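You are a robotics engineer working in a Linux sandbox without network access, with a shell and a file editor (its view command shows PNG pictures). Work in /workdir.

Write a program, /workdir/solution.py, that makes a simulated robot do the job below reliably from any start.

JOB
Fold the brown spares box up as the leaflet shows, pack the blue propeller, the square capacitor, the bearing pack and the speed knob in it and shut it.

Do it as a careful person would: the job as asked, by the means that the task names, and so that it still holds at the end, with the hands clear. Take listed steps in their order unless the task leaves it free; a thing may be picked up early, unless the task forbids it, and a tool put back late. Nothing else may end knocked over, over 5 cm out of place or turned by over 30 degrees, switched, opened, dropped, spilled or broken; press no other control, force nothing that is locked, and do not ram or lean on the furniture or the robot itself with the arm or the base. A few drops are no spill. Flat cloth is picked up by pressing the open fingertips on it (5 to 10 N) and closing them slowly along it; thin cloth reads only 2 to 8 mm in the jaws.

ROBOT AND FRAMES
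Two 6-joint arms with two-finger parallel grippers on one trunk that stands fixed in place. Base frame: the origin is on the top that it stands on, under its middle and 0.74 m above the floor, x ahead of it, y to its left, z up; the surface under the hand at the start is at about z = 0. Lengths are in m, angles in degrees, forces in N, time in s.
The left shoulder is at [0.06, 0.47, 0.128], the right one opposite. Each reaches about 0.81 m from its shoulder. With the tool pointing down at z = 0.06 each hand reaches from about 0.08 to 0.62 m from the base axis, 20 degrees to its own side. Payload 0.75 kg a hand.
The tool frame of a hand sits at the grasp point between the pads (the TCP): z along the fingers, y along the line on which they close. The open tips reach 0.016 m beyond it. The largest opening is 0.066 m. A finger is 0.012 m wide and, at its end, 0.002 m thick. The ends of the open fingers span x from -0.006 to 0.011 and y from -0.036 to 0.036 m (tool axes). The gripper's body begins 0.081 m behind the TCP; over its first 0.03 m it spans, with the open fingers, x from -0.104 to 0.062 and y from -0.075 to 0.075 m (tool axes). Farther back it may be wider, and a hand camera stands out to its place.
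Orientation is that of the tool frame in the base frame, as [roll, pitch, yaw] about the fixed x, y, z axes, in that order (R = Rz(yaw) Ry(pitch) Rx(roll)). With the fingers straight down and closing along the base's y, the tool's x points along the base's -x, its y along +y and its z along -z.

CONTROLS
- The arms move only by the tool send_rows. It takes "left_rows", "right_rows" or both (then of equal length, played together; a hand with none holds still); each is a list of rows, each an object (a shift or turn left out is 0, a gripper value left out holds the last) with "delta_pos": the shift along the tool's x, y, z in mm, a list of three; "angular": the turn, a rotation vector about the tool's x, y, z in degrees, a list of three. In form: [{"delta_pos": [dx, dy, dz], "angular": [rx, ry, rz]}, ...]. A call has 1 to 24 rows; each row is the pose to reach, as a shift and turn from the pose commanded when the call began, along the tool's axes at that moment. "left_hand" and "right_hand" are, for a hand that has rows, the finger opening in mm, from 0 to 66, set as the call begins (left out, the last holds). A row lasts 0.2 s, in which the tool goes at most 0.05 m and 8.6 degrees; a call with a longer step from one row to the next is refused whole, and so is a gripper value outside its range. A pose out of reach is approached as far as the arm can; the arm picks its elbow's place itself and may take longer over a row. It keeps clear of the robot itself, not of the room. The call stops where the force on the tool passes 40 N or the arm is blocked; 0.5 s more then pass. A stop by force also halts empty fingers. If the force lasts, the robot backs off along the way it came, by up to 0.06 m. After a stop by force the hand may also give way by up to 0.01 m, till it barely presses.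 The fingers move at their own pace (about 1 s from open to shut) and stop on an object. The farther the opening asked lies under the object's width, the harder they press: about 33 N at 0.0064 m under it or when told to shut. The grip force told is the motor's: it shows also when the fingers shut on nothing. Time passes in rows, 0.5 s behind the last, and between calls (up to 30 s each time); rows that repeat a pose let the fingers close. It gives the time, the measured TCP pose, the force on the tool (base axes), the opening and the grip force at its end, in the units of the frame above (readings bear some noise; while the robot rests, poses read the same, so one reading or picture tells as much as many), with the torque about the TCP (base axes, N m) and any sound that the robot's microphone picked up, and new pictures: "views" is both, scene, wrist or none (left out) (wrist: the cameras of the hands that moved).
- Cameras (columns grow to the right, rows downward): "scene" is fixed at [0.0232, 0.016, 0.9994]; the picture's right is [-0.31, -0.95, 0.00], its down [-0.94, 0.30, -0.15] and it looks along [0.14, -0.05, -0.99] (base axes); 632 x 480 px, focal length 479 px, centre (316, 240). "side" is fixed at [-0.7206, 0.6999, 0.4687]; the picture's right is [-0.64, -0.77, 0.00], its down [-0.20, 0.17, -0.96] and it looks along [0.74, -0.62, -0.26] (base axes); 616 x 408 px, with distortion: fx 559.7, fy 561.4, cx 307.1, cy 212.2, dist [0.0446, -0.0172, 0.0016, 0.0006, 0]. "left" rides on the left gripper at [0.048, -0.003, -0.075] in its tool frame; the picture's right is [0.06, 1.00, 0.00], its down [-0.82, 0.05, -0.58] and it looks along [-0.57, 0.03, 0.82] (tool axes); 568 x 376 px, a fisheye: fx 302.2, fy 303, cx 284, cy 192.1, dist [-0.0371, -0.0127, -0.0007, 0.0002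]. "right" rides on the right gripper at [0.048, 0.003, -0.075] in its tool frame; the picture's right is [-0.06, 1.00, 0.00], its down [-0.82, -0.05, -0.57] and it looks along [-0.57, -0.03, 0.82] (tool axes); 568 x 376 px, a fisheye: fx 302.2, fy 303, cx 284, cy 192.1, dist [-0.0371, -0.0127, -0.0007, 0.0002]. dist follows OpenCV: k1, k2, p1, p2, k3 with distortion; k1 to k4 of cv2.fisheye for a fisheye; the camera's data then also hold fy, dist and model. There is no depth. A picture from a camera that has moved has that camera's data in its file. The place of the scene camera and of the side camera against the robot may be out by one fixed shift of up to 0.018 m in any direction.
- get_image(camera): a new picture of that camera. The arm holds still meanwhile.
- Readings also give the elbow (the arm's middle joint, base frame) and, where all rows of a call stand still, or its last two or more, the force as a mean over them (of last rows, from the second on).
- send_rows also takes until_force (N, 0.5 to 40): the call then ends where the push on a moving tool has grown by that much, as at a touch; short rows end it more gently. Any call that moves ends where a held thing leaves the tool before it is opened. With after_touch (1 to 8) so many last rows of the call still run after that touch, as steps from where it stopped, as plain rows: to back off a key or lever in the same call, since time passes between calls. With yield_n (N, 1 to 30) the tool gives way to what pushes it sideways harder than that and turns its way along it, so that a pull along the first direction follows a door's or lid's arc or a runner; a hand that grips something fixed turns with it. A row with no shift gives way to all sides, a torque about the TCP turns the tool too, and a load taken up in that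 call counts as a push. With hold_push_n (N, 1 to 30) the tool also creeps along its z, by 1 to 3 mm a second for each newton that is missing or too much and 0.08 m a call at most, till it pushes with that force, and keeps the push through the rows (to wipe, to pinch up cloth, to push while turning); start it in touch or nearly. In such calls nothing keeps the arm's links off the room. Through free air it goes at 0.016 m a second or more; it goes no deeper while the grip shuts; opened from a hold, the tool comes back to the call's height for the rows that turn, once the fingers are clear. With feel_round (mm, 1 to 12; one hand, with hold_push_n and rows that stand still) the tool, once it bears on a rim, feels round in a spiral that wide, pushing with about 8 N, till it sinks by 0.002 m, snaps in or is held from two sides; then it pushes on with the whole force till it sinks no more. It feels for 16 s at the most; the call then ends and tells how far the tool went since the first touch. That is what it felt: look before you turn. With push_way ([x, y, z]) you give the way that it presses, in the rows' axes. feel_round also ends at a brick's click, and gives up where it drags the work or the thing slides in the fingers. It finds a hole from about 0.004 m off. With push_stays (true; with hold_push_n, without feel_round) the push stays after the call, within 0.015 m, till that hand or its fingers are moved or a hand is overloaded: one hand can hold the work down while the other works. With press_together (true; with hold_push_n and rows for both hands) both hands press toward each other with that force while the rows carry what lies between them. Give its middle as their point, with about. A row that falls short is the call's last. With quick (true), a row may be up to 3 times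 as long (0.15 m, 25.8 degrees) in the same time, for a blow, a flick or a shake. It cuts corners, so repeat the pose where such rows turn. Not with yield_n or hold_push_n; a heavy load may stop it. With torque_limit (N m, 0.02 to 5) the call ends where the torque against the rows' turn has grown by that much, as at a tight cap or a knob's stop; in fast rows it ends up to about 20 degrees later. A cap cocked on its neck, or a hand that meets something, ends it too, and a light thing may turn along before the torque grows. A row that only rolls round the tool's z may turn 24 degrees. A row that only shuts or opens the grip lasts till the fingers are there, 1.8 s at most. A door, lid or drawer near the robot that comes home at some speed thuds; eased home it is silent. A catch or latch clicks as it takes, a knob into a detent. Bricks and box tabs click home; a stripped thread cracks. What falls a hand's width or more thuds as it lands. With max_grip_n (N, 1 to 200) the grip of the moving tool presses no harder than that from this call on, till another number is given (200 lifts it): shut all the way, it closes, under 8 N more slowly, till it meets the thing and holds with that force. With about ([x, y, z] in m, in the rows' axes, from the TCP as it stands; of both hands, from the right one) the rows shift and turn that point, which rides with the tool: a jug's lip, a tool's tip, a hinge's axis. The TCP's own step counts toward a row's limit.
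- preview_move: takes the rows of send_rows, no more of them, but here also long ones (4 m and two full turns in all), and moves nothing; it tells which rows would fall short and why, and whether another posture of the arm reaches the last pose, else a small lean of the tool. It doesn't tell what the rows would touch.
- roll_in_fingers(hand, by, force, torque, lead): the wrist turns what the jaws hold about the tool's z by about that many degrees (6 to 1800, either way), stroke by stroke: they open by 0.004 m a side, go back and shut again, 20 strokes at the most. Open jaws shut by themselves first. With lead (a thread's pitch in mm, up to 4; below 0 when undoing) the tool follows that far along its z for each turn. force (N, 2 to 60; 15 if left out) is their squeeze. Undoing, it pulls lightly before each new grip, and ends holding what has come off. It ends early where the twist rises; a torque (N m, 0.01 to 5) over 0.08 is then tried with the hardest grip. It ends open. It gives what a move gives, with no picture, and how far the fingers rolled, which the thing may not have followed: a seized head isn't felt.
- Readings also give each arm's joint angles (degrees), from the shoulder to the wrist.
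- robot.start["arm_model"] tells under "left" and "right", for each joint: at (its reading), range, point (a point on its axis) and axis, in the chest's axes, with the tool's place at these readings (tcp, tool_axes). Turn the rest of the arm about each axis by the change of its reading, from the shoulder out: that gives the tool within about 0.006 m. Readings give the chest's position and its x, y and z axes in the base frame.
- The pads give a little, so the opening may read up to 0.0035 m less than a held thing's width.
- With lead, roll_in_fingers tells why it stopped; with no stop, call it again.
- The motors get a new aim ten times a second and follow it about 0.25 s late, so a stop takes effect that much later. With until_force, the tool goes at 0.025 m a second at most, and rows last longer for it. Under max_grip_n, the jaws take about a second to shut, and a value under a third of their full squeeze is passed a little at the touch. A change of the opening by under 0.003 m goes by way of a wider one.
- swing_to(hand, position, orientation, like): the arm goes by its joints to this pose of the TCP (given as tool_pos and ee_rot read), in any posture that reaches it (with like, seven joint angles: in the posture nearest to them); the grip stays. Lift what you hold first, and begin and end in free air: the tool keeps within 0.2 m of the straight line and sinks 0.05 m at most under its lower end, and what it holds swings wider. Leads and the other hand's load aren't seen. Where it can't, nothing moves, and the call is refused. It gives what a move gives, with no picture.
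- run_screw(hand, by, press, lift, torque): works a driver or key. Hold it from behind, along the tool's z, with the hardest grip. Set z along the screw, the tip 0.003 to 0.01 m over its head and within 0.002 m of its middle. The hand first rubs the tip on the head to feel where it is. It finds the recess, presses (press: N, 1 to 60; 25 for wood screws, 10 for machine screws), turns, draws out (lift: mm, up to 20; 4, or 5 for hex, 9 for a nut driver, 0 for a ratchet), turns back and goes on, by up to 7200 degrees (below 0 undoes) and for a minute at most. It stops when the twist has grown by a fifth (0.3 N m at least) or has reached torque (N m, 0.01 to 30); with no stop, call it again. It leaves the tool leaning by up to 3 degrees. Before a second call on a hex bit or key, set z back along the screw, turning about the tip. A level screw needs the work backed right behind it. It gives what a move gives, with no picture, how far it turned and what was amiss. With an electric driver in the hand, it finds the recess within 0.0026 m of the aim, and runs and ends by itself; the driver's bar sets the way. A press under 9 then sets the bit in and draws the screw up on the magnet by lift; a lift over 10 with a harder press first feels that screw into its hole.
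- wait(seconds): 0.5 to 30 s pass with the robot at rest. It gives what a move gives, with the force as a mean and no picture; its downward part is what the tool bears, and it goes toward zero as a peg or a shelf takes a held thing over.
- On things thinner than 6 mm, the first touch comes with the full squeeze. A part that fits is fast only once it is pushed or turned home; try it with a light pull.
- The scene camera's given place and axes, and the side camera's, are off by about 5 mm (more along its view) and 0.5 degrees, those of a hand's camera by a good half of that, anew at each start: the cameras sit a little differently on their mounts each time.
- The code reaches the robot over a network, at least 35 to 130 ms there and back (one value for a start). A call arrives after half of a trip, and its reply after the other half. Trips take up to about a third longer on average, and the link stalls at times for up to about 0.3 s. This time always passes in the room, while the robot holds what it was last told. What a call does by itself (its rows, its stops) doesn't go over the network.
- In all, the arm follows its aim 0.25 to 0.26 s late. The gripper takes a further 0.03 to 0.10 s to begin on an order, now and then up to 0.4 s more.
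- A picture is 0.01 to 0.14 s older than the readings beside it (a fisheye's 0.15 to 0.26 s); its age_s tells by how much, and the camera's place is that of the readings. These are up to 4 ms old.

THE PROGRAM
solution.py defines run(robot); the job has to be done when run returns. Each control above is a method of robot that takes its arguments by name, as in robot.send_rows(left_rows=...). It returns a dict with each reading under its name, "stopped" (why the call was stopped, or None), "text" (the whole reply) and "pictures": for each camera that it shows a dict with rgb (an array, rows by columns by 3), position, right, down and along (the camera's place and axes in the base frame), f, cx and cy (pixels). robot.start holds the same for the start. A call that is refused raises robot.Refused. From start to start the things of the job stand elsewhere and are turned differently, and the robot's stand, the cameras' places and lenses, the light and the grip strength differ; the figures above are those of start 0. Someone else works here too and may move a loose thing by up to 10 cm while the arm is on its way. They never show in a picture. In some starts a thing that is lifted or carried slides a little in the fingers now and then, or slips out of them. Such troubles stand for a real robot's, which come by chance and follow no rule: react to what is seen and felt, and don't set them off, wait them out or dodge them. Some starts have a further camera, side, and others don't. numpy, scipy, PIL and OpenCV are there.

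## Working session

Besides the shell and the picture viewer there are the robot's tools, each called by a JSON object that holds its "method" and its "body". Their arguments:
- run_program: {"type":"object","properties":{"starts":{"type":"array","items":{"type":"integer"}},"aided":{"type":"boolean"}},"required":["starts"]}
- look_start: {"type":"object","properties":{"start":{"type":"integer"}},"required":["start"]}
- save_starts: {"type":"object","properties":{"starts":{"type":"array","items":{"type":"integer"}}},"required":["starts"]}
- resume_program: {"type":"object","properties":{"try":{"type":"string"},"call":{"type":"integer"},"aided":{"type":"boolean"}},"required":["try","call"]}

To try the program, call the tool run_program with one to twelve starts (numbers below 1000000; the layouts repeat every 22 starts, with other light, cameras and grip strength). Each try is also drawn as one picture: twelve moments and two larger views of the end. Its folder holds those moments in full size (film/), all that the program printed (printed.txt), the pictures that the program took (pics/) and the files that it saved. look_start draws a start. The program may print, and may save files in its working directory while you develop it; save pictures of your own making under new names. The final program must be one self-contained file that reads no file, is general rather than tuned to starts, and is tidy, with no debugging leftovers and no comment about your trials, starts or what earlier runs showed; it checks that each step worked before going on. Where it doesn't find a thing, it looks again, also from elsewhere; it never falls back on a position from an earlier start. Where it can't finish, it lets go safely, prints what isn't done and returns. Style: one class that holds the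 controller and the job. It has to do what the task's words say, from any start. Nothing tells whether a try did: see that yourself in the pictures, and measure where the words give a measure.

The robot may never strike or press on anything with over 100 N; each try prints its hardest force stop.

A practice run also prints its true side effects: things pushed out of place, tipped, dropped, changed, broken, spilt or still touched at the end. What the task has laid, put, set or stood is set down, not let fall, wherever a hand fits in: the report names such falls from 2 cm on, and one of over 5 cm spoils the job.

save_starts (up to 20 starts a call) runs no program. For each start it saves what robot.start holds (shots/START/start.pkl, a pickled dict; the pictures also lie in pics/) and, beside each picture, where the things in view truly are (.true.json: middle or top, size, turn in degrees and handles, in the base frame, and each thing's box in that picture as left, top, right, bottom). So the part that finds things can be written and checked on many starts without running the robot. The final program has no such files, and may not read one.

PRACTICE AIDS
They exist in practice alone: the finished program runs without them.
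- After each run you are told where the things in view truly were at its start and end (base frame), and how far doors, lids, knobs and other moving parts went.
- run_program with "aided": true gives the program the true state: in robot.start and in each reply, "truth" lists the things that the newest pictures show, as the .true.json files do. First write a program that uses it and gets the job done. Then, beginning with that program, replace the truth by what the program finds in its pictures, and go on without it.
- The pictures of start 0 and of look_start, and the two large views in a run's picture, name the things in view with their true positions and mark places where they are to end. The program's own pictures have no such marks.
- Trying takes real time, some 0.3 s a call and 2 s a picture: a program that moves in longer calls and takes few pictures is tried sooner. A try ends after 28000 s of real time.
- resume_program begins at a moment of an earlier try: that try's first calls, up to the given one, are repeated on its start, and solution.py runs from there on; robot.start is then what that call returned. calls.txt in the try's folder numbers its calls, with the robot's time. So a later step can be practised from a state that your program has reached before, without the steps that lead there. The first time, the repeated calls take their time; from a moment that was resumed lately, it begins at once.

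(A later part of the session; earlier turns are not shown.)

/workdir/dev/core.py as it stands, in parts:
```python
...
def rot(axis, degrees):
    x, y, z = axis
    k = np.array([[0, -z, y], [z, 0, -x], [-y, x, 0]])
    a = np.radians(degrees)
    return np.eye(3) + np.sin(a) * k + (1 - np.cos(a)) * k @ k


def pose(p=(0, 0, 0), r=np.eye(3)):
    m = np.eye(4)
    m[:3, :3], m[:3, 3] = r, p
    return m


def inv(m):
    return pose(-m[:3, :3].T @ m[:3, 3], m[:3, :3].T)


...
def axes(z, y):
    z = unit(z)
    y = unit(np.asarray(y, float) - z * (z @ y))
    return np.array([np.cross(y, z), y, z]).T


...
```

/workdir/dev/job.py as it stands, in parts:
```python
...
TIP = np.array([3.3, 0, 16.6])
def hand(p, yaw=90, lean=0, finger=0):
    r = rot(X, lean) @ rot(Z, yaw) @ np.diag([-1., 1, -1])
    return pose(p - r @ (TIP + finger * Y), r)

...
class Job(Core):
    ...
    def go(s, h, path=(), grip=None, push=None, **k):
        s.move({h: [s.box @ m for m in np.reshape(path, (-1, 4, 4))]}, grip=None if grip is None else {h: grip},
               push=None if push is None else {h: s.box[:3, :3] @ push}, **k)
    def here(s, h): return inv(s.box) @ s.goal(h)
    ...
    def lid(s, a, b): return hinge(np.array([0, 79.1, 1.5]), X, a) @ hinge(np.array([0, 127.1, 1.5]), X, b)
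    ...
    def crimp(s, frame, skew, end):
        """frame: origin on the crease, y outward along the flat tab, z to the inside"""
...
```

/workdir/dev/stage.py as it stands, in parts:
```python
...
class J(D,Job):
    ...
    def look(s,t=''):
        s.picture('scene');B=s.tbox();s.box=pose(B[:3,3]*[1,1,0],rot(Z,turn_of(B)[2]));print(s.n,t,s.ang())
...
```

```bash
cd /workdir && cat dev/job.py
```

```text
from core import *
TIP = np.array([3.3, 0, 16.6])

def hand(p, yaw=90, lean=0, finger=0):
    r = rot(X, lean) @ rot(Z, yaw) @ np.diag([-1., 1, -1])
    return pose(p - r @ (TIP + finger * Y), r)

def arc(point, axis, start, end, m):
    steps = np.linspace(start, end, int(np.ceil(abs(end - start) / 6)) + 1)[1:]
    return [hinge(np.array(point, float), axis, a) @ m for a in steps]

class Job(Core):
    front, back = 'right', 'left'
    def go(s, h, path=(), grip=None, push=None, **k):
        s.move({h: [s.box @ m for m in np.reshape(path, (-1, 4, 4))]}, grip=None if grip is None else {h: grip},
               push=None if push is None else {h: s.box[:3, :3] @ push}, **k)
    def here(s, h): return inv(s.box) @ s.goal(h)
    def rise(s, h, z=70, **k):
        m = s.here(h); s.go(h, [m] * (4 if s.push[h].any() else 0) + [pose([0, 0, max(0, z - at(m, TIP)[2])]) @ m], push=np.zeros(3), **k)
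    def press(s, h, x, y, force):
        yaw, lean = (0, 40) if h == s.front else (0, -40)
        s.go(h, hand([x, y, 70], yaw, lean), grip=0)
        s.go(h, hand([x, y, 5], yaw, lean), speed=70); s.go(h, push=-force * Z)
    def feel(s, h, m):
        s.go(h, pose(8 * Z) @ m, speed=80); s.go(h, pose(-1.5 * Z) @ m, speed=20, hold=2)
        z = at(inv(s.box) @ s.tool(h) @ inv(m), at(m, TIP) * [1, 1, 0])[2]; print('table', z); return z
    def pause(s, t): s.heard(s.robot.wait(seconds=t))
    def side(s, d):
        F, H = s.front, s.back; crease = ([d * 86.5, 0, 1.5], -d * Y)
        s.go(F, hand([0, -140, 70])); s.press(H, d * 15, 55, 20); s.look('held')
        g = lambda x, y, z, yaw=90 + 5 * d: hand([d * x, y, z], yaw)
        for y in (-133, -134.5, -132):
            s.go(F, g(114, -144, 40), grip=44)
            z = s.feel(F, g(114, -144, 0))
            s.go(F, [g(114, -144, z + 1.8), g(109, -142, z + 1.8), g(109, -137, z + 1.5), g(109.5, y, z + 1)], speed=15, push=[-d, 0, 0])
            s.go(F, g(109.5, y, z), push=-2 * Z); s.log('fwd')
            s.go(F, grip=0, hold=4); s.log('shut')
            m = g(109.5, y, z + .3)
            try:
                if s.reply[F + '_width'] < .01: raise Trouble('missed')
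                s.go(F, arc(*crease, 0, 55, m) + arc(*crease, 55, 28, m), push=[0, 0, 0], carrying=True); break
            except Trouble as e: print(e); s.rise(F, 40)
        s.go(F, grip=42, hold=2); s.go(F, s.here(F) @ pose([0, 0, -40])); s.look('25')
        g = lambda a, r: hand(at(hinge(np.array(crease[0]), crease[1], a), [d * (86.5 + r), -45, 0]), 90, 25, -24 * d)
        way = lambda a: rot(crease[1], a) @ Z
        s.go(F, [pose([0, -40, 45]) @ g(8, 52), pose([0, 0, 45]) @ g(8, 52), g(8, 52)], grip=52, speed=80); s.log('over')
        s.go(F, [g(10, 44), g(30, 40), g(50, 38), g(70, 38)], speed=50, push=2 * way(70)); s.log('70')
        s.go(F, [g(90, 38), g(110, 38), g(125, 38), g(135, 38), g(146, 38)], speed=50, push=4 * way(135), hold=2); s.log('138')
        s.pause(8); s.log('held')
        s.go(F, [g(120, 38), g(100, 38), g(80, 40), g(60, 46)], speed=50, push=0 * Z)
        s.rise(F); s.rise(H); s.look('done')
    def far(s): s.side(1)
    def near(s): s.side(-1)
    def ear(s, h, d, e):
        crease = ([d * 87.5, e * 75.7, 0], d * e * Z)
        m = hand([d * 87, e * (75.7 + 43), 33], -90 * d * e); first = arc(*crease, 0, 12, m)[-1]
        over = pose([d * 10, 0, 0]) @ first
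        s.go(h, hand([0, e * 130, 80], 0), grip=44)
        s.go(h, pose(40 * Z) @ over); s.go(h, over, speed=60); s.go(h, first, grip=0, hold=4)
        s.go(h, arc(*crease, 12, 159, m)); s.log('159', h); s.pause(8)
        s.go(h, arc(*crease, 159, 96, m)); s.go(h, grip=20, hold=1); s.rise(h); s.look('free')
    def fears(s):
        s.press(s.back, 0, 55, 20); s.look(); s.ear(s.front, 1, -1); s.ear(s.front, -1, -1); s.rise(s.back)
    def flift(s):
        F = s.front; s.go(F, hand([0, -190, 70], 0, 0, -25), grip=50)
        s.press(s.back, 0, -10, 22); s.look('held')
        for lean, f in ((10, 7), (20, 11)):
            z = 0
            g = lambda a, r, dz=0: hand(np.array([0, -79.2, z + dz]) + rot(X, -a) @ [0, -r, 0], 0, lean, -25)
            s.go(F, g(10, 112), push=0 * Z); z = s.feel(F, g(0, 103))
            s.go(F, g(0, 100), push=[0, f, -3], speed=5, hold=1); s.log('scoop')
            s.go(F, g(3, 100), push=[0, f, 1]); s.log('3')
            s.go(F, g(8, 100), push=[0, f, 1]); s.log('8')
            s.go(F, [g(a, 100 - a / 20) for a in range(12, 28, 4)], speed=60, push=[0, f, -1]); s.log('24')
            if s.truth['FW']['now'] > 4: break
        s.go(F, [g(a, 100 - a / 20) for a in range(28, 50, 4)], speed=60, push=[0, 4, -2]); s.log('48'); s.pause(4)
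        s.go(F, [g(35, 100), g(20, 108), g(20, 120)], push=0 * Z); s.look('free')
    def roll(s):
        F = s.front; s.rise(s.back); s.press(s.back, 0, 40, 20); s.look()
        def wall(a, b):
            top = min(95, max(b / 2, .9 * b - 12))
            return hinge(np.array([0, -79.2, 1.5]), -X, a) @ hinge(np.array([0, -127.1, 1.5]), -X, top) @ hinge(np.array([0, -133.8, 1.5]), -X, b - top)
        spot = lambda a, b: at(wall(a, b), [0, -172, 0])
        s.go(F, [hand([0, -200, 40], 0, 40), hand([0, -190, 8], 0, 40)], grip=0)
        s.go(F, [hand(spot(a, 0), 0, 40) for a in (6, 20, 40, 60, 75, 90)], speed=80); s.pause(5)
        s.go(F, [hand(spot(a, 0), 0, 40) for a in (70, 40)], speed=80)
        s.go(F, hand(spot(40, 0), 0, 30, 28), grip=56, hold=3)
        s.go(F, [hand(spot(a, 0), 0, 30, 28) for a in (65, 90)], speed=60); s.log('b0')
        for b, lean in ((30, 20), (60, 10), (90, 0), (120, -4)):
            s.go(F, [hand(spot(90, c), 0, lean, 28) for c in (b - 15, b)], speed=40, push=6 * wall(90, b)[:3, 2])
        for b in (130, 142, 154):
            p = spot(90, b); w = p[1] + 81
            s.go(F, hand(p, 0, -4, w / 2), speed=40, grip=w, push=[0, 2, 7 * wall(90, b)[2, 2]]); s.log(f'b{b}')
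        s.go(F, hand([0, -68, 10], 0, -4), speed=30, push=-5 * Z); s.log('low')
        s.go(F, hand([0, -75, 9], 0, -2), speed=30, grip=0, hold=4, push=0 * Z); s.log('clamp'); s.pause(6); s.log('6s')
        s.go(F, grip=40, hold=3); s.log('open'); s.rise(F, 90); s.rise(s.back, 90); s.log('free')
    def seat(s):
        s.go(s.back, hand([0, 130, 100], 0))
        s.pin(0, 24); s.log('seat'); s.rise(s.front)
    def pin(s, x, force):
        F = s.front; s.go(F, hand([x, -72, 75], 90), grip=20); s.go(F, hand([x, -72, 53], 90), speed=40); s.go(F, push=-force * Z)
    def clasp(s, x):
        F = s.front; m = hinge(np.array([x, -75.8, 34]), Y, x / 4) @ hand([x, -75.8, 34], 0)
        s.go(F, pose(40 * Z) @ m, grip=36); s.go(F, m, speed=60); s.go(F, grip=0, hold=3); s.go(F, push=-10 * Z)
    def unclasp(s):
        s.go(s.front, push=0 * Z); s.go(s.front, grip=30, hold=1); s.rise(s.front)
    def bears(s):
        for d in (1, -1):
            s.look(); s.clasp(-55 * d); s.look(); s.ear(s.back, d, 1); s.go(s.back, pose([0,60,0]) @ s.here(s.back)); s.unclasp()
        s.go(s.back, hand([0, 200, 90], 0)); s.clasp(0)
    def bwall(s):
        F, H = s.front, s.back; s.look(); m = s.here(F)
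        tilt = lambda t: hinge(np.array([0, -80.7, 0]), X, t)
        g = lambda t, a, lag=0: tilt(t) @ s.lid(a, 0) @ hand([0, 296, 1.5], 0, -90 - lag)
        way = lambda a: rot(X, a) @ Y
        s.go(F, push=0 * Z); s.go(F, pose(-20 * Y) @ m, speed=50); s.go(F, push=-10 * Z); s.look(); m = s.here(F)
        s.go(H, [hand([0, 250, 170], 0, -10), g(34, -2) @ pose(-45 * Z)], grip=66)
        s.go(F, arc([0, -80.7, 0], X, 0, 34, m), spin=20); s.log('tilt')
        s.go(H, g(34, -2), speed=60); s.go(H, grip=0, hold=5); s.log('grip', H)
        s.go(F, push=0 * Z); s.go(F, grip=30, hold=1); s.go(F, s.here(F) @ pose(-40 * Z)); s.log('free')
        p = lambda t, z: tilt(t) @ hand([0, 25, z], 0, 25 - t * .6)
        s.go(F, p(34, 60), grip=0); s.go(F, p(34, 5), speed=60)
        ts = np.linspace(34, 0, 7)
        s.move({F: [s.box @ p(t, 3) for t in ts], H: [s.box @ g(t, (34 - t) * 1.3) for t in ts]}, speed=50, push={F: s.box[:3, :3] @ [0, -3, -12], H: s.box[:3, :3] @ way(45) * 5})
        s.go(F, push=-25 * Z); s.log('down', H); s.look()
        for a in (60, 78, 96): s.go(H, [g(0, a - 9, 8), g(0, a, 8)], push=6 * way(a + 15)); s.log(a, H)
        s.pause(8); s.go(H, [g(0, a) for a in (85, 75, 65, 55)], push=0 * Z); s.go(H, grip=50, hold=2); s.go(H, s.here(H) @ pose(-50 * Z)); s.look('free')
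    def lid(s, a, b): return hinge(np.array([0, 79.1, 1.5]), X, a) @ hinge(np.array([0, 127.1, 1.5]), X, b)
    def wings(s):
        H = s.back
        for d in (1, -1):
            s.look(); a, b = 50, 0; L = s.lid(a, b)
            r = axes([-d, -.75, 0], -d * Z); m = pose([d * 101, 240, 1.5] - r @ TIP, r); crease = ([d * 81.7, 0, 1.5], -d * Y)
            s.go(H, [L @ pose([0, 0, 70]) @ m @ pose([0, 0, -60]), L @ m @ pose([0, 0, -50])], grip=50); s.go(H, L @ m, speed=70)
            s.go(H, grip=0, hold=5); s.log('shut', H)
            s.go(H, L @ arc(*crease, 0, 140, m)); s.log('140', H); s.pause(8)
            s.go(H, L @ arc(*crease, 140, 85, m)); s.go(H, grip=30, hold=2); s.go(H, s.here(H) @ pose([0, 0, -70])); s.look('free')
    def crimp(s, frame, skew, end):
        """frame: origin on the crease, y outward along the flat tab, z to the inside"""
        H = s.back; r = rot(Z, skew) @ hand([0, 0, 0], 0, -90)[:3, :3]
        def g(f, w, back=0):
            return frame @ pose(rot(X, f) @ [0, 29, -1.5] - r @ (TIP - w / 2 * Y + back * Z), r)
        s.go(H, [pose(50 * Z) @ g(80, 58, 50), g(80, 58, 35)], grip=58); s.go(H, [g(80, 58), g(100, 58), g(122, 58)], speed=40); s.log('122', H)
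        for f in (122, 135, (135 + end) / 2, end):
            w = 29 * np.sin(np.radians(f)) + 2.5
            s.go(H, g(f, w), grip=w, speed=30, push=-4 * frame[:3, 1]); s.log(f, H)
        s.pause(8); s.go(H, g(100, 50), grip=50, push=0 * Z, speed=40); s.go(H, g(80, 50, 45)); s.look('free')
    def crimps(s):
        for d in (-1, 1):
            s.go(s.back, hand([0, 260, 260], 0, -30)); s.crimp(s.lid(40, 9) @ pose([d * 81.7, 225, 1.5], rot(Z, -90 * d)), 37 * d, 156)
        s.go(s.back, hand([0, 260, 260], 0, -30))
    def flap(s):
        H = s.back; s.look(); a = 48
        panel = lambda a, f: s.lid(a, 0) @ hinge(np.array([0, 275, 1.5]), X, f)
        m = hand([0, 299, 1.5], 0, -90)
        s.go(H, panel(a, 0) @ m @ pose(-60 * Z), grip=50); s.go(H, panel(a, 0) @ m, speed=70); s.go(H, grip=0, hold=4)
        s.go(H, [panel(a - (a - 3) * t * t, 118 * t) @ m for t in np.linspace(0, 1, 14)]); s.log('118', H)
        g = lambda f, lean, w: hand(at(panel(1, f), [0, 304, 0]), 0, lean, w / 2)
        s.go(H, g(118, 20, 14), grip=14); s.go(H, g(118, -5, 60), grip=60, hold=2); s.log('open', H)
        s.go(H, [g(f, -15, 60) for f in (130, 142, 154, 165, 175)], speed=40, push=-8 * Z); s.log('175', H); s.pause(8)
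        s.go(H, [g(f, -15, 60) for f in (150, 130)], speed=40, push=0 * Z)
        s.go(H, [s.lid(a, 0) @ g(120, -15 - a / 2, 60) for a in (10, 20, 30, 40, 55)]); s.go(H, s.here(H) @ pose(-50 * Z)); s.look('free')
    def shut(s):
        F, H = s.front, s.back
        g = lambda a, b, r, lean: hand(at(s.lid(a, b), [0, 127.1 + r, 0]), 0, lean)
        s.go(H, [hand([0, 300, 170], 0, -20), hand([0, 300, 20], 0, -20), g(6, 0, 135, -30)], grip=0)
        s.go(H, [g(35, 5, 130, -50), g(60, 10, 125, -45), g(85, 12, 125, -35)], speed=100); s.log('up', H)
        s.go(H, [g(60, 10, 125, -45), g(35, 5, 130, -50)], speed=100); s.rise(F, 90); s.look()
        s.go(F, hand([0, -75, 80], 90, 50), grip=20); s.go(F, hand([0, -73, 55], 90, 50), speed=40); s.go(F, push=-12 * Z)
        s.go(H, [g(60, 10, 125, -45), g(88, 15, 125, -35), g(90, 35, 120, -30), g(90, 55, 115, -25)], speed=100); s.log('55', H)
        s.go(F, push=0 * Z); s.go(F, s.here(F) @ pose(-80 * Z)); s.log('off')
        for b in (68, 76, 83, 90): s.go(H, g(90, b, 115, -20), speed=30); s.log(b)
        s.go(H, push=-12 * Z); s.pause(10); s.log('held'); s.rise(H, 160); s.log('free'); s.pause(10); s.look()
```

```bash
cd /workdir && cat dev/stage.py dev/dbg.py; cat tools/s tools/o tools/v; cat tools/dry.py; cat solution.py
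```

```text
from dbg import *
import job,os
from job import *
class J(D,Job):
    def log(s,t,h=None):
        h=h or s.front;s.picture('scene');s.picture(h);s.show(h,t,s.box)
    def look(s,t=''):
        s.picture('scene');B=s.tbox();s.box=pose(B[:3,3]*[1,1,0],rot(Z,turn_of(B)[2]));print(s.n,t,s.ang())
    def prep(c):
        c.swing(R,pose([300,-300,200],DOWN));p=np.array(c.truth['blue propeller']['centre'])*1000;c.box=np.eye(4)
        c.go(R,[hand(p+50*Z,40),hand(p-3*Z,40)],grip=40);c.go(R,grip=0,hold=5);c.show(R,'prop');c.go(R,[hand(p+20*Z,40),hand([330,-400,30],40),hand([330,-400,9],40)]);c.go(R,grip=40,hold=3);c.rise(R)
        place2(c,pose([190,-25,0]));c.look()
def stages(*names,after=None):
    def run(robot):
        c=J(robot)
        if after: c.__dict__.update(pickle.load(open(f'/workdir/dev/st/{after}.pkl','rb')))
        if type(robot).__name__=='Fake':
            for h in HANDS: robot.q[h]=c.aim[h];robot.put(h,c.sent[h])
        try:
            for n in names:
                getattr(c,n)();print('== DONE',n,'at call',c.n)
                if not type(robot).__name__=='Fake': pickle.dump({k:v for k,v in c.__dict__.items() if k not in('robot','pics','reply')},open(f'/workdir/dev/st/{n}.pkl','wb'))
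        except Exception: print(traceback.format_exc()[-700:])
        pickle.dump(getattr(c,'pics',[]),open('pics.pkl','wb'))
    return run
import sys,pickle,traceback
from core import *
np.set_printoptions(precision=1,suppress=True,linewidth=200)
DOWN=np.diag([-1.,1,-1])
SHORT={'left side':'LS','right side':'RS','left front ear':'LFE','right front ear':'RFE','left back ear':'LBE','right back ear':'RBE','front wall':'FW','wall top':'WT','inner wall':'IW','back wall':'BW','lid':'LID','lid flap':'FL','left lid wing':'LW','right lid wing':'RW'}
MARK={k:rot(Z,-.13)@v-[0,0,.5] for k,v in pickle.load(open('/workdir/dev/marks.pkl','rb')).items()}
TREE=dict(RS=('box',-Y),LS=('box',Y),RFE=('RS',-X),LFE=('LS',-X),RBE=('RS',X),LBE=('LS',X),FW=('box',-X),WT=('FW',-X),IW=('WT',-X),BW=('box',X),LID=('BW',X),FL=('LID',X),RW=('LID',-Y),LW=('LID',Y))
def tframe(k,A): return np.eye(4) if k=='box' else tframe(TREE[k][0],A)@hinge(MARK[k,'pivot'],TREE[k][1],A[k])
def truebox(truth):
    from scipy.optimize import least_squares
    b=truth['box'];P=[];Q=[];A={k:t['now'] for k,t in truth.items() if 'now' in t and t.get('n')==b.get('n')}
    for (k,w),p in MARK.items():
        try: P.append(at(tframe(k,A),p));Q.append(np.ravel(truth[k][w])*1000)
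        except KeyError: P=P[:len(Q)]
    B=pose(np.array(b['centre'])*1000-[0,0,2],rot(Z,b['yaw']));w=np.array([0,0,1,1,1,1.]) if b['tilt'] or b['centre'][2]>.002 else np.array([0,0,100,100,100,1.])
    if b['tilt']: w[2:5]=.01
    return B@twist(least_squares(lambda x:np.r_[(at(B@twist(x),P)-Q).ravel(),x*w],np.zeros(6)).x)
class Dbg:
    n=0;truth=None
    def heard(s,r):
        s.n+=1;super().heard(r);s.note(r)
        extra=[l for l in r['text'].split('\n') if not l.startswith(('left_','right_','time','chest','left joints','right joints'))]
        extra=[l for l in extra if not l.startswith('stops so far')]
        if extra: print('   TEXT',s.n,extra,r['left_ft_force'],r['right_ft_force'])
    def saw(s,r,cam):
        s.n+=1;s.note(r);s.pics=getattr(s,'pics',[])+[dict(cam,n=s.n,truth=dict(s.truth),tools={h:s.tool(h) for h in HANDS})]
    def note(s,r):
        s.truth=s.truth or {}
        for t in r.get('truth',[]) or []:
            n=t['name'].replace('brown spares ','').replace('box ','');s.truth[SHORT.get(n,n)]=dict(t,n=s.n)
        T=s.truth
        if all(T.get(k,{}).get('n')==s.n for k in('box','LID')) and T.get('BW',{}).get('n')!=s.n and 'pivot' in T['LID']:
            p=at(inv(s.tbox()),np.ravel(T['LID']['pivot'])*1000);T['BW']=dict(now=np.degrees(np.arctan2(p[2]-1.5,p[1]-79.1)),n=s.n)
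    def tbox(s):
        return truebox(s.truth)
    def ang(s):
        if 'box' not in s.truth: return ''
        b=s.truth['box']
        B=s.tbox();return f"box {B[:3,3]} {turn_of(B)[2]:.1f} t{b['tilt']} "+' '.join(f"{k}={t['now']:.0f}{'' if t['n']==s.n else '?'}" for k,t in s.truth.items() if 'now' in t and abs(t['now'])>1.4 and (abs(t['now']-89.5)>1.6 or k in('BW','LID','FL','LW','RW')))
    def show(s,h,tag='',B=np.eye(4)):
        M=inv(B)@s.tool(h);C=inv(B)@s.goal(h);t=[0,0,16]
        print(f"{s.n} t={s.reply['time']:.0f} {tag} {h[0]} tip",at(M,t),'err',at(M,t)-at(C,t),'F',B[:3,:3].T@s.reply[h+'_ft_force'],'w',round(s.reply[h+'_width']*1000,1),s.ang())
class D(Dbg,Core):
    def __init__(s,robot):
        sys.stdout=open('out.txt','w',buffering=1)
        if 'arm_model' not in robot.start: robot.start['arm_model']=pickle.load(open('/workdir/shots/2/start.pkl','rb'))['arm_model']
        super().__init__(robot);s.note(robot.start)
        s.offset=dict(left=np.array([1.5,.4,-.4,-1,-2.9,2.8]),right=np.array([-1.5,-.2,0,2,1.5,-1]))
        s.mount.update(left=np.array([.7,.7,1.3,.1,.1,0]),right=np.array([1.5,-2.4,-.8,-.3,-.3,-.3]))
def tip(p,R,t=(0,0,16)): return pose(np.array(p,float)-R@np.array(t,float),R)
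def runner(f):
    def run(robot):
        c=D(robot)
        try: f(c)
        except Exception: print(traceback.format_exc()[-600:])
        pickle.dump(getattr(c,'pics',[]),open('pics.pkl','wb'))
    return run
L,R='left','right';TP=(3.3,0,16)
def place2(c,G=pose([200,30,0])):
    c.swing(L,pose([330,300,200],DOWN));c.swing(R,pose([300,-300,200],DOWN))
    RL=rot(Z,-60)@DOWN;RR=rot(Z,60)@DOWN
    f=lambda B,z:{L:B@tip([0,180,z],RL,TP),R:B@tip([0,-60,z],RR,TP)}
    for k in range(2):
        B=c.tbox();d={h:(f(G,0)[h]-f(B,0)[h])[:3,3] for h in HANDS}
        if max(map(np.linalg.norm,d.values()))<8: break
        c.move(f(B,20),grip={L:0,R:0});c.move(f(B,3),speed=40);c.move({},push={L:[0,0,-8],R:[0,0,-8]})
        c.move(f(G,3),speed=30,spin=10,hold=1,push={h:unit(d[h])*4-8*Z for h in HANDS});c.show(L,'d',G);c.show(R,'d',G);c.move({},push={L:[0,0,0],R:[0,0,0]});c.move(f(G,30),speed=60);c.picture('scene');c.show(L,'up',G)
    c.move({L:G@tip([100,180,60],RL,TP)})
    return c.tbox()
#!/bin/bash
echo "import sys;sys.path.insert(0,'/workdir/dev')
from stage import *
run=stages($1)" > /workdir/solution.py; python3 /workdir/tools/dry.py 2 190 -25 0 | tail -12
#!/bin/bash
d=$(ls -d /workdir/runs/* | tail -1); n=$(basename $d | cut -d_ -f1)
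for r in /workdir/runs/${n}_*; do echo "== $(basename $r)"; tail -n ${1:-200} $r/out.txt; done; date +%T
#!/usr/bin/env python3
# tools/v [-r run] [-c x0,y0,x1,y1] [-s scale] [-n cols] patterns...  -> view/a.png
import sys,glob,cv2,numpy as np,argparse,os
p=argparse.ArgumentParser();p.add_argument('-r');p.add_argument('-c');p.add_argument('-s',type=float,default=1);p.add_argument('-n',type=int,default=2);p.add_argument('-l',type=int,default=99);p.add_argument('pat',nargs='+');a=p.parse_args()
r=sorted(glob.glob('/workdir/runs/'+(a.r or '*')))[-1]
fs=[f for q in a.pat for f in sorted(glob.glob(f'{r}/pics/*{q}*.png') if '/' not in q else glob.glob(f'{r}/{q}*.png'))][-a.l:]
ims=[]
for f in fs:
    im=cv2.imread(f)
    if a.c: x0,y0,x1,y1=map(int,a.c.split(','));im=im[y0:y1,x0:x1]
    im=cv2.resize(im,None,fx=a.s,fy=a.s,interpolation=cv2.INTER_CUBIC if a.s>1 else cv2.INTER_AREA);cv2.putText(im,os.path.basename(f)[:-4],(3,14),0,.5,(0,0,255),1);ims.append(im)
h,w=max(i.shape[0] for i in ims),max(i.shape[1] for i in ims);n=min(a.n,len(ims));o=np.zeros((h*-(-len(ims)//n),w*n,3),np.uint8)
for k,i in enumerate(ims): o[k//n*h:k//n*h+i.shape[0],k%n*w:k%n*w+i.shape[1]]=i
cv2.imwrite('/workdir/view/a.png',o);print(r,len(fs),o.shape)
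# kinematic dry run of solution.py: python3 tools/dry.py [start] [x y yaw of box]
import sys,os;sys.path[:0]=['/workdir','/workdir/dev']
from dbg import *
from clear import gaps
GAIN*=1e4
st=pickle.load(open(f'/workdir/shots/{sys.argv[1] if len(sys.argv)>1 else 2}/start.pkl','rb'))
b=[float(a) for a in sys.argv[2:5]] or [200,30,0]
st['truth']=[dict(name='brown spares box',centre=[b[0]/1000,b[1]/1000,.002],yaw=b[2],tilt=0)]+[dict(name=k,now=0) for k in SHORT]+[dict(name='blue propeller',centre=[.12,-.2,.01])]
class Fake:
    start=st
    class Refused(Exception): pass
    def __init__(s): s.k=Core(s);s.r=dict(st);s.P=dict(s.k.sent);s.q=dict(s.k.aim)
    def put(s,h,M):
        s.P[h]=M;s.q[h]=s.k.solve(h,M,s.q[h]);s.r=dict(s.r)
        s.r.update({h+'_tool_pos':M[:3,3]/1000,h+'_ee_rot':Rotation.from_matrix(M[:3,:3]).as_euler('xyz',degrees=True),h+'_joint angles':np.insert(s.q[h],2,0)})
    def swing_to(s,hand,position,orientation,like): s.put(hand,pose(np.array(position)*1000,Rotation.from_euler('xyz',orientation,degrees=True).as_matrix()));return s.r
    w=dict(left=66,right=66)
    def send_rows(s,**k):
        P=dict(s.P);hs=[h for h in HANDS if h+'_rows' in k];n=len(k[hs[0]+'_rows']);G=[]
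        for h in hs:
            if h+'_hand' in k: s.r[h+'_width']=.037;s.w[h]=k[h+'_hand']
        for i in list(range(n))[::-3][::-1]:
            for h in hs: r=k[h+'_rows'][i];s.put(h,P[h]@twist(np.r_[r['delta_pos'],r['angular']]))
            G.append(gaps(s.k,s.q,s.w))
        G=np.min(G,0)
        if (G<[18,15,8]).any(): print('CLOSE arms/post/table',G,[(f.name,f.lineno) for f in traceback.extract_stack() if 'job' in f.filename and f.name!='go'],file=sys.__stdout__)
        s.r['time']+=.2*n+.6;return s.r
    def wait(s,seconds): return s.r
    def get_image(s,camera): return st
os.makedirs('/tmp/dry',exist_ok=True);os.chdir('/tmp/dry')
import solution;solution.run(Fake());sys.stdout=sys.__stdout__
print(''.join(open('out.txt').readlines()[-6:]) if 'Trouble' in open('out.txt').read() or 'Error' in open('out.txt').read() else 'dry ok')
import sys;sys.path.insert(0,'/workdir/dev')
from stage import *
run=stages('crimps','flap','shut',after='wings')
```

```bash
cd /workdir && cat dev/clear.py dev/flat.py; ls runs | tail -5; tools/o 40; cat runs/042_start2/out.txt | tail -30; ls start0/pics tools
```

```text
from core import *
from scipy.spatial import cKDTree
def slab(a,b,step=7):
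    P=[]
    for t in np.linspace(0,1,int(abs(a[4]-b[4])/step)+2):
        x0,x1,y0,y1,z=np.array(a)*(1-t)+np.array(b)*t
        P+=[(x,y,z) for x in np.linspace(x0,x1,int((x1-x0)/step)+2) for y in np.linspace(y0,y1,int((y1-y0)/step)+2) if t in(0,1) or x in(x0,x1) or y in(y0,y1)]
    return np.array(P)
FING=np.vstack([slab((-1,7.5,0,2,16.6),(-22,20,4,24,-40)),slab((-22,20,4,24,-40),(-29,31,0,28,-62)),slab((-20,20,0,28,-62),(-20,20,0,42,-100))])
BODY=np.vstack([slab((-25,25,-52,52,-81),(-25,25,-52,52,-150),10),slab((-104,-25,-22,22,-81),(-104,-25,-22,22,-140),10),slab((30,62,-15,15,-60),(25,62,-15,15,-110),10)])
def cloud(k,h,q,w):
    M,P,_=k.chain(h,q);f=FING+[0,w/2,0];g=at(M,np.vstack([f,f*[1,-1,1],BODY]))
    line=np.vstack([np.linspace(a,b,20) for a,b in((at(M,[0,0,-150]),P[4]),(P[4],P[2]),(P[2],P[1]))])
    return g,line,min(at(M,BODY)[:,2].min(),np.linalg.norm(P[4]-P[1])-200)
POST=np.linspace([0,0,0],[-60,0,500],60)
def gaps(k,q,w):
    (a,la,za),(b,lb,zb)=[cloud(k,h,q[h],w[h]) for h in HANDS];d=lambda p,r:cKDTree(p).query(r)[0].min()
    return min(d(a,b),d(a,lb)-35,d(b,la)-35,d(la,lb)-70),min(d(a,POST),d(b,POST),d(la,POST)-35,d(lb,POST)-35)-15,min(za,zb)
from geo import *
from scipy.ndimage import map_coordinates
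HALF=np.array([(0,-179.3),(28,-179.3),(31,-181.6),(64,-181.6),(67,-179.3),(80.7,-179.3),(83.5,-135),(90,-134.8),(121.5,-134.8),(132.5,-115),(132.5,-76),(134.7,-75.7),(134.7,75.7),(132.5,76),(132.5,112),(121.5,131.5),(90,131.5),(83,134),(96,141),(110,158),(121.5,178),(121.5,255),(83,267),(81.7,274),(77,275),(65,315),(0,315)])/1000
OUT=np.vstack([HALF,(HALF*[-1,1])[::-1][1:-1]])
def samples(step=.004):
    P=[];N=[];I=[]
    for i,(a,b) in enumerate(zip(OUT,np.roll(OUT,-1,0))):
        L=np.linalg.norm(b-a)
        if L<.012: continue
        for t in np.linspace(.003/L,1-.003/L,int(L/step)):
            P.append(a+(b-a)*t);N.append([(b-a)[1]/L,-(b-a)[0]/L]);I.append(i)
    return np.c_[P,np.full(len(P),.003)],np.c_[N,np.zeros(len(N))],np.array(I)
SP,SN,SI=samples()
def chroma(rgb):
    im=cv2.GaussianBlur(rgb.astype(np.float32),(0,0),.8)
    return (im[...,0]-im[...,2])/(im.sum(2)+20),im.mean(2)
def fit(c,Tcb,reach=(45,30,20,12,8,5,4,4)):
    ch,gr=chroma(c['rgb']);h,w=ch.shape
    for Rr in reach:
        P=app(Tcb,SP);uv=proj(c,P);t=proj(c,app(Tcb,SP+np.cross(Z,SN)*1e-4))-uv;o=proj(c,app(Tcb,SP+SN*1e-4))-uv
        n=np.c_[t[:,1],-t[:,0]];n/=np.linalg.norm(n,axis=1)[:,None];n*=np.sign((n*o).sum(1))[:,None]
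        sc=(n*o).sum(1)/1e-4
        low=((proj(c,app(Tcb,SP*[1,1,0]))-uv)*n).sum(1)>0
        Q=SP.copy();Q[low,2]=0;P=app(Tcb,Q);uv=proj(c,P)
        s=np.arange(-Rr-4,Rr+5);g=uv[:,None]+s[None,:,None]*n[:,None]
        C=map_coordinates(ch,[g[...,1],g[...,0]],order=1,cval=np.nan);G=map_coordinates(gr,[g[...,1],g[...,0]],order=1)
        d=C[:,3:-5]-C[:,5:-3];big=C[:,:-8]-C[:,8:]
        d=np.where((G[:,8:]>70)&(G[:,:-8]>60)&(big>.09),d,0);d=np.nan_to_num(d)
        k=d.argmax(1);i=np.arange(len(k));ok=(d[i,k]>.03)&(k>0)&(k<2*Rr)&(P[:,2]>0);k=np.clip(k,1,2*Rr-1)
        off=k-Rr+np.clip(.5*(d[i,k+1]-d[i,k-1])/(2*d[i,k]-d[i,k+1]-d[i,k-1]+1e-9),-.5,.5)
        tg=(uv+off[:,None]*n)[ok];n=n[ok];Q=Q[ok]
        if ok.sum()<20: return None
        for it in range(4):
            P=app(Tcb,Q);e=((tg-proj(c,P))*n).sum(1)
            J=np.array([((proj(c,P+1e-5*(np.eye(3)[j] if j<3 else np.cross(np.eye(3)[j-3],P)))-proj(c,P))*n).sum(1)/1e-5 for j in range(6)]).T
            W=1/(1+(e/max(.7,Rr/6))**2)
            A=J.T@(J*W[:,None])+np.diag([1e4]*3+[300]*3)
            x=np.linalg.solve(A,J.T@(W*e));Tcb=T(x[:3],Ro.from_rotvec(x[3:]).as_matrix())@Tcb
    return dict(T=Tcb,e=e,ok=ok,sc=sc[ok],A=A,tg=tg,low=low[ok])
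041_start2
042_start2
043_start2
044_start2
045_start2
== 045_start2

    ~~~~^^^^^^^^^^^^^^^^^^^^^^^^^^^^^^^^^^^^^^^^^^^^^^^^^^^^^^^^^^^
  File "/workdir/dev/job.py", line 15, in go
    s.move({h: [s.box @ m for m in np.reshape(path, (-1, 4, 4))]}, grip=None if grip is None else {h: grip},
    ~~~~~~^^^^^^^^^^^^^^^^^^^^^^^^^^^^^^^^^^^^^^^^^^^^^^^^^^^^^^^^^^^^^^^^^^^^^^^^^^^^^^^^^^^^^^^^^^^^^^^^^^
           push=None if push is None else {h: s.box[:3, :3] @ push}, **k)
           ^^^^^^^^^^^^^^^^^^^^^^^^^^^^^^^^^^^^^^^^^^^^^^^^^^^^^^^^^^^^^^
  File "/workdir/dev/core.py", line 194, in move
    raise Trouble(f"the {h} hand cannot reach {m[:3, 3].round()} {new.round()}")
core.Trouble: the left hand cannot reach [ 36. 178. 160.] [129.  -2. 129. -57.  89. 175.]

04:03:36
254  box [183.   -9.1  -0. ] 0.8 t0 IW=92 LBE=93? RBE=94?
258  box [184.3 -30.6  -0. ] 1.2 t0 IW=92 LBE=93? RBE=94?
262 t=376 tilt r tip [  1.3 -97.7  29.2] err [-0.6 -2.8 -3. ] F [2.6 4.4 5.5] w 8.5 box [183.  -47.   43.5] 1.4 t33 IW=92 LBE=93? BW=-2 RBE=94
266 t=381 grip l tip [  3.7 235.4 203.6] err [ 0.4  0.  -2.2] F [ 1.2 -1.1  1.1] w 1.9 box [182.8 -47.4  43.7] 1.4 t33 IW=92 LBE=93? BW=-2 RBE=94?
271 t=384 free r tip [   2.6 -118.2   64. ] err [ 0.6 -0.9 -1.3] F [ 2.6  4.1 -1.3] w 29.5 box [182.7 -47.1  42.4] 1.5 t32 IW=92 WT=87 LBE=93? RBE=94?
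277 t=392 down l tip [  4.6 236.3 153.4] err [1.3 1.3 0.3] F [-0.1  6.   5. ] w 1.9 box [182.9 -24.8  -1. ] 1.4 t0 FL=-7 IW=92 WT=87 LBE=93 BW=21 RBE=94
278  box [182.9 -24.8  -1. ] 1.4 t0 FL=-7 IW=92 WT=87 LBE=93 BW=21 RBE=94
281 t=393 60 l tip [  6.3 188.  189.8] err [ 3.   0.1 -0. ] F [-0.1  3.4 -6.5] w 1.9 box [183.  -24.5  -1. ] 1.5 t0 FL=-12 IW=92 WT=87 LBE=93 BW=43 RBE=94
284 t=395 78 l tip [  5.3 125.1 215.5] err [2.  0.7 1.3] F [-0.4  5.2 -6.6] w 2.1 box [183.  -24.1  -1. ] 1.5 t0 FL=-12 IW=92 WT=87 LBE=93 BW=63 RBE=94
287 t=397 96 l tip [  3.7  57.3 220. ] err [0.4 0.8 2.2] F [-1.7  9.1 -6.7] w 1.9 box [183. -24.  -1.] 1.4 t0 FL=-12 IW=92 WT=87 LBE=93 BW=82 RBE=94
292 free box [182.9 -23.1  -1. ] 1.6 t0 IW=92 WT=87 LBE=93 BW=40 RBE=94
== DONE bwall at call 292
293  box [182.9 -23.1  -1. ] 1.6 t0 IW=92 WT=87 LBE=93 BW=40 RBE=94
298 t=418 shut l tip [102.8 181.7 122.2] err [-0.7  0.6 -0.8] F [ 6.4 -1.7 -0.4] w 1.9 box [183.  -22.8  -1. ] 1.5 t0 IW=92 WT=87 LBE=93 BW=42 RBE=94
301 t=424 140 l tip [ 72.6 175.  130.8] err [ 7.6  4.7 -1.2] F [ 6.3 -5.  -0.4] w 2.1 box [181.9 -21.4  -1. ] 2.4 t0 FL=-10 IW=92 WT=87 LID=9 RW=136 LBE=93? BW=43 RBE=94
306 free box [181.6 -20.8  -1. ] 2.6 t0 IW=92 WT=87 LID=8? RW=81 LBE=93 BW=40 RBE=94
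307  box [181.6 -20.8  -1. ] 2.6 t0 IW=92 WT=87 LID=8? RW=81 LBE=93 BW=40 RBE=94
312 t=447 shut l tip [-102.8  182.4  119. ] err [ 0.7  1.4 -4. ] F [-0.2  3.2  2.1] w 1.9 box [181.7 -20.7  -1. ] 2.6 t0 IW=92 WT=87 LID=8? RW=81? LBE=93 BW=41 RBE=94
315 t=453 140 l tip [-57.9 173.1 126.7] err [ 7.1  2.7 -5.3] F [ 6.2 -4.4 -2. ] w 2.2 box [181.4 -20.3  -1. ] 2.9 t0 IW=92 WT=87 LID=9 RW=81? LW=139 LBE=93? BW=41 RBE=94
320 free box [180.8 -19.7  -1. ] 3.3 t0 FL=-2? IW=92 WT=87 LID=8? RW=81? LW=82? LBE=93 BW=40 RBE=94
== DONE wings at call 320
321  box [180.8 -19.7  -1. ] 3.3 t0 FL=-2? IW=92 WT=87 LID=8? RW=81? LW=82? LBE=93 BW=40 RBE=94
326 t=476 shut l tip [  3.3 218.4 166.1] err [ 0.  -0.5 -2. ] F [0.1 2.2 3.2] w 1.9 box [180.8 -19.8  -1. ] 3.3 t0 FL=-2 IW=92 WT=87 LID=8? RW=81? LW=82? LBE=93 BW=41 RBE=94
329 t=479 100 l tip [  3.8 238.9 118.1] err [ 0.5 -0.7 -0.9] F [ 0.2  2.8 -0.1] w 1.9 box [180.9 -19.6  -1. ] 3.2 t0 FL=82 IW=92 WT=87 LID=10 RW=81? LW=82? LBE=93 BW=22 RBE=94
334 free box [180.9 -19.3  -1. ] 3.4 t0 FL=47 IW=92 WT=87 LID=11? RW=81? LW=82? LBE=93 BW=36 RBE=94
== DONE flap at call 334
start0/pics:
000_left.json
000_left.png
000_right.json
000_right.png
000_scene.json
000_scene.png
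000_side.json
000_side.png

tools:
cal.py
cal2.py
dry.py
fing.py
fric.py
fric2.py
mont.py
o
outline.py
pv.py
s
v
```

View /workdir/start0/pics/000_scene.png

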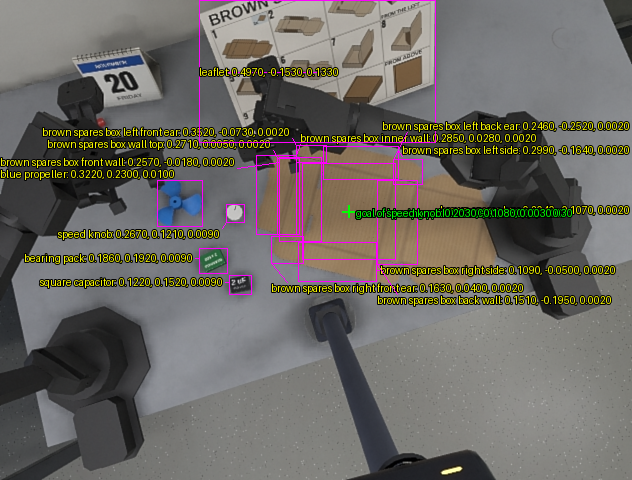

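```bash
cd /workdir && python3 - <<'E'
import re
s=open('dev/job.py').read()
s=s.replace('''H = s.back; r = rot(Z, skew) @ hand([0, 0, 0], 0, -90)[:3, :3]
        def g(f, w, back=0):
            return frame @ pose(rot(X, f) @ [0, 29, -1.5] - r @ (TIP - w / 2 * Y + back * Z), r)''','''H = s.back; d = 1 if skew <= 0 else -1; r = rot(Z, skew) @ axes(-Y, -d * Z)
        def g(f, w, back=0):
            return frame @ pose(rot(X, f) @ [0, 29, -1.5] - w / 2 * Z - r @ (TIP + back * Z), r)''')
s=s.replace('''for d in (-1, 1):
            s.go(s.back, hand([0, 260, 260], 0, -30)); s.crimp(s.lid(40, 9) @ pose([d * 81.7, 225, 1.5], rot(Z, -90 * d)), 37 * d, 156)''','''for d in (-1, 1):
            s.look(); s.crimp(s.lid(40, 9) @ pose([d * 81.7, 225, 1.5], rot(Z, -90 * d)), 37 * d, 156)
            s.go(s.back, s.lid(40,9) @ pose(70 * Z) @ inv(s.lid(40,9)) @ s.here(s.back))''')
s=s.replace("d = 1 if skew <= 0 else -1","d = 1 if skew >= 0 else -1")
open('dev/job.py','w').write(s)
E
tools/s "'crimps','flap','shut',after='wings'"
```

```text
           push=None if push is None else {h: s.box[:3, :3] @ push}, **k)
           ^^^^^^^^^^^^^^^^^^^^^^^^^^^^^^^^^^^^^^^^^^^^^^^^^^^^^^^^^^^^^^
  File "/workdir/dev/core.py", line 194, in move
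    raise Trouble(f"the {h} hand cannot reach {m[:3, 3].round()} {new.round()}")
core.Trouble: the left hand cannot reach [159. 145. 182.] [  71.  -13.  163. -180.   65.   11.]
```

```bash
cd /workdir && python3 - <<'E'
s=open('dev/job.py').read()
s=s.replace('''s.go(s.back, s.lid(40,9) @ pose(70 * Z) @ inv(s.lid(40,9)) @ s.here(s.back))
        s.go(s.back, hand([0, 260, 260], 0, -30))''','''s.go(s.back, s.lid(40,9) @ pose(70 * Z) @ inv(s.lid(40,9)) @ s.here(s.back))
            s.go(s.back, hand([0, 200, 260], 0, -30))''')
open('dev/job.py','w').write(s)
E
tools/s "'crimps','flap','shut',after='wings'"; grep -c . /tmp/dry/out.txt; head -20 /tmp/dry/out.txt | cut -c1-100
```

```text
CLOSE arms/post/table [176.8 106.2  -3. ] [('shut', 167)]
dry ok
33
321  box [190.  -25.1   0. ] -0.0 t0 
325 t=6 122 l tip [-68.1 181.5 106.4] err [2.  0.2 4.2] F [0.3 0.2 0.1] w 37.0 box [190.  -25.1   0.
328 t=7 122 l tip [-69.5 166.7 120.2] err [ 0.5 -2.9  7.9] F [0.3 0.2 0.1] w 37.0 box [190.  -25.1  
331 t=8 135 l tip [-62.7 171.2 115.7] err [2.  0.2 4.6] F [0.3 0.2 0.1] w 37.0 box [190.  -25.1   0.
334 t=10 145.5 l tip [-59.1 172.7 114.4] err [2.  0.2 4.5] F [0.3 0.2 0.1] w 37.0 box [190.  -25.1  
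337 t=11 156 l tip [-56.3 174.3 113. ] err [2.  0.3 4.5] F [0.3 0.2 0.1] w 37.0 box [190.  -25.1   0
341 free box [190.  -25.1   0. ] -0.0 t0 
345  box [190.  -25.1   0. ] -0.0 t0 
349 t=25 122 l tip [ 68.5 179.6 111.6] err [-1.6 -1.7  9.5] F [0.3 0.2 0.1] w 37.0 box [190.  -25.1 
352 t=27 122 l tip [ 70.9 166.4 125.3] err [ 0.9 -3.2 13. ] F [0.3 0.2 0.1] w 37.0 box [190.  -25.1 
355 t=28 135 l tip [ 62.9 169.4 120.8] err [-1.8 -1.6  9.6] F [0.3 0.2 0.1] w 37.0 box [190.  -25.1 
358 t=29 145.5 l tip [ 59.3 170.9 119.4] err [-1.8 -1.6  9.5] F [0.3 0.2 0.1] w 37.0 box [190.  -25.
361 t=30 156 l tip [ 56.5 172.7 117.6] err [-1.8 -1.4  9.1] F [0.3 0.2 0.1] w 37.0 box [190.  -25.1 
365 free box [190.  -25.1   0. ] -0.0 t0 
== DONE crimps at call 367
368  box [190.  -25.1   0. ] -0.0 t0 
374 t=44 118 l tip [  2.4 261.6  33.7] err [-0.9 -0.4  0.9] F [0.3 0.2 0.1] w 37.0 box [190.  -25.1 
378 t=47 open l tip [  5.4 231.2  39.2] err [ 2.1 -1.2  5. ] F [0.3 0.2 0.1] w 37.0 box [190.  -25.1
381 t=49 175 l tip [  1.8 216.   17.3] err [-1.5 -1.4  0.5] F [0.3 0.2 0.1] w 37.0 box [190.  -25.1 
386 free box [190.  -25.1   0. ] -0.0 t0 
```

{"method": "resume_program", "body": {"try": "042_start2", "call": 320, "aided": true}}

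```text
start 2: the program ran to its end; ended at 560 s after 68 calls; force stops 0; side effects: spares box is still touched; spares box flap is still touched; picture: runs/046_start2/film.png
truly, at the start (base frame, m): brown spares box middle [0.233, -0.007, 0.002], turned -15.0 degrees; blue propeller middle [0.119, -0.202, 0.011], turned 91.0 degrees; brown spares box inside top [0.233, -0.006, 0.003], turned -15.0 degrees; square capacitor middle [0.235, -0.353, 0.009], turned -11.0 degrees; bearing pack middle [0.166, -0.294, 0.009], turned 126.0 degrees; speed knob middle [0.279, -0.294, 0.009], turned 113.0 degrees; brown spares box lid flap middle [0.307, 0.278, 0.002], turned to 0.0 degrees (shut 90.0, open 0.0); brown spares box inner wall middle [0.193, -0.16, 0.002], turned to -0.0 degrees (shut 90.0, open 0.0); brown spares box right front ear middle [0.313, -0.137, 0.002], turned to -0.0 degrees (shut 90.0, open 0.0); brown spares box wall top middle [0.2, -0.134, 0.002], turned to -0.0 degrees (shut 90.0, open 0.0); brown spares box front wall middle [0.206, -0.107, 0.002], turned to -0.0 degrees (shut 90.0, open 0.0); brown spares box lid middle [0.283, 0.188, 0.002], turned to -0.0 degrees (shut 90.0, open 0.0); brown spares box right lid wing middle [0.381, 0.165, 0.002], turned to 0.0 degrees (shut 90.0, open 0.0); brown spares box left lid wing middle [0.187, 0.216, 0.002], turned to 0.0 degrees (shut 90.0, open 0.0)
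truly, at the end (base frame, m): brown spares box middle [0.18, -0.018, 0.001], turned 4.0 degrees; blue propeller middle [0.329, -0.391, 0.015], turned 89.0 degrees; brown spares box inside top [0.18, -0.017, 0.003], turned 4.0 degrees; square capacitor middle [0.298, -0.423, 0.009], turned -16.0 degrees; bearing pack middle [0.169, -0.297, 0.009], turned 127.0 degrees; speed knob middle [0.279, -0.294, 0.009], turned 113.0 degrees; brown spares box lid flap middle [0.157, 0.274, 0.024], turned to 0.0 degrees (shut 90.0, open 0.0); brown spares box inner wall middle [0.185, -0.09, 0.026], turned to 92.1 degrees (shut 90.0, open 0.0); brown spares box right side middle [0.266, -0.012, 0.026], turned to 89.4 degrees (shut 90.0, open 0.0); brown spares box right back ear middle [0.234, 0.06, 0.026], turned to 93.8 degrees (shut 90.0, open 0.0); brown spares box front wall middle [0.186, -0.097, 0.026], turned to 89.4 degrees (shut 90.0, open 0.0); brown spares box left side middle [0.093, -0.025, 0.026], turned to 89.1 degrees (shut 90.0, open 0.0); brown spares box wall top middle [0.186, -0.094, 0.05], turned to 87.0 degrees (shut 90.0, open 0.0); brown spares box left back ear middle [0.114, 0.051, 0.026], turned to 93.1 degrees (shut 90.0, open 0.0); brown spares box back wall middle [0.172, 0.085, 0.002], turned to 2.3 degrees (shut 90.0, open 0.0); brown spares box lid middle [0.164, 0.182, 0.012], turned to 4.7 degrees (shut 90.0, open 0.0)
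truly, parts that move: brown spares box lid flap turns from 90 (shut) to 0 (open) degrees: 0 at the start, -1.4 to 3.7 on the way, 0 at the end; brown spares box inner wall turns from 90 (shut) to 0 (open) degrees: -0 at the start, -0 to 92.1 on the way, 92.1 at the end; brown spares box right front ear turns from 90 (shut) to 0 (open) degrees: -0 at the start, -0 to -0 on the way, -0 at the end; brown spares box wall top turns from 90 (shut) to 0 (open) degrees: -0 at the start, -0 to 87.1 on the way, 87 at the end; brown spares box front wall turns from 90 (shut) to 0 (open) degrees: -0 at the start, -0 to 89.4 on the way, 89.4 at the end; brown spares box lid turns from 90 (shut) to 0 (open) degrees: -0 at the start, -0.1 to 49.1 on the way, 4.7 at the end; brown spares box right lid wing turns from 90 (shut) to 0 (open) degrees: 0 at the start, 0 to 84.2 on the way, 79.7 at the end; brown spares box left lid wing turns from 90 (shut) to 0 (open) degrees: 0 at the start, 0 to 172 on the way, 90 at the end
```

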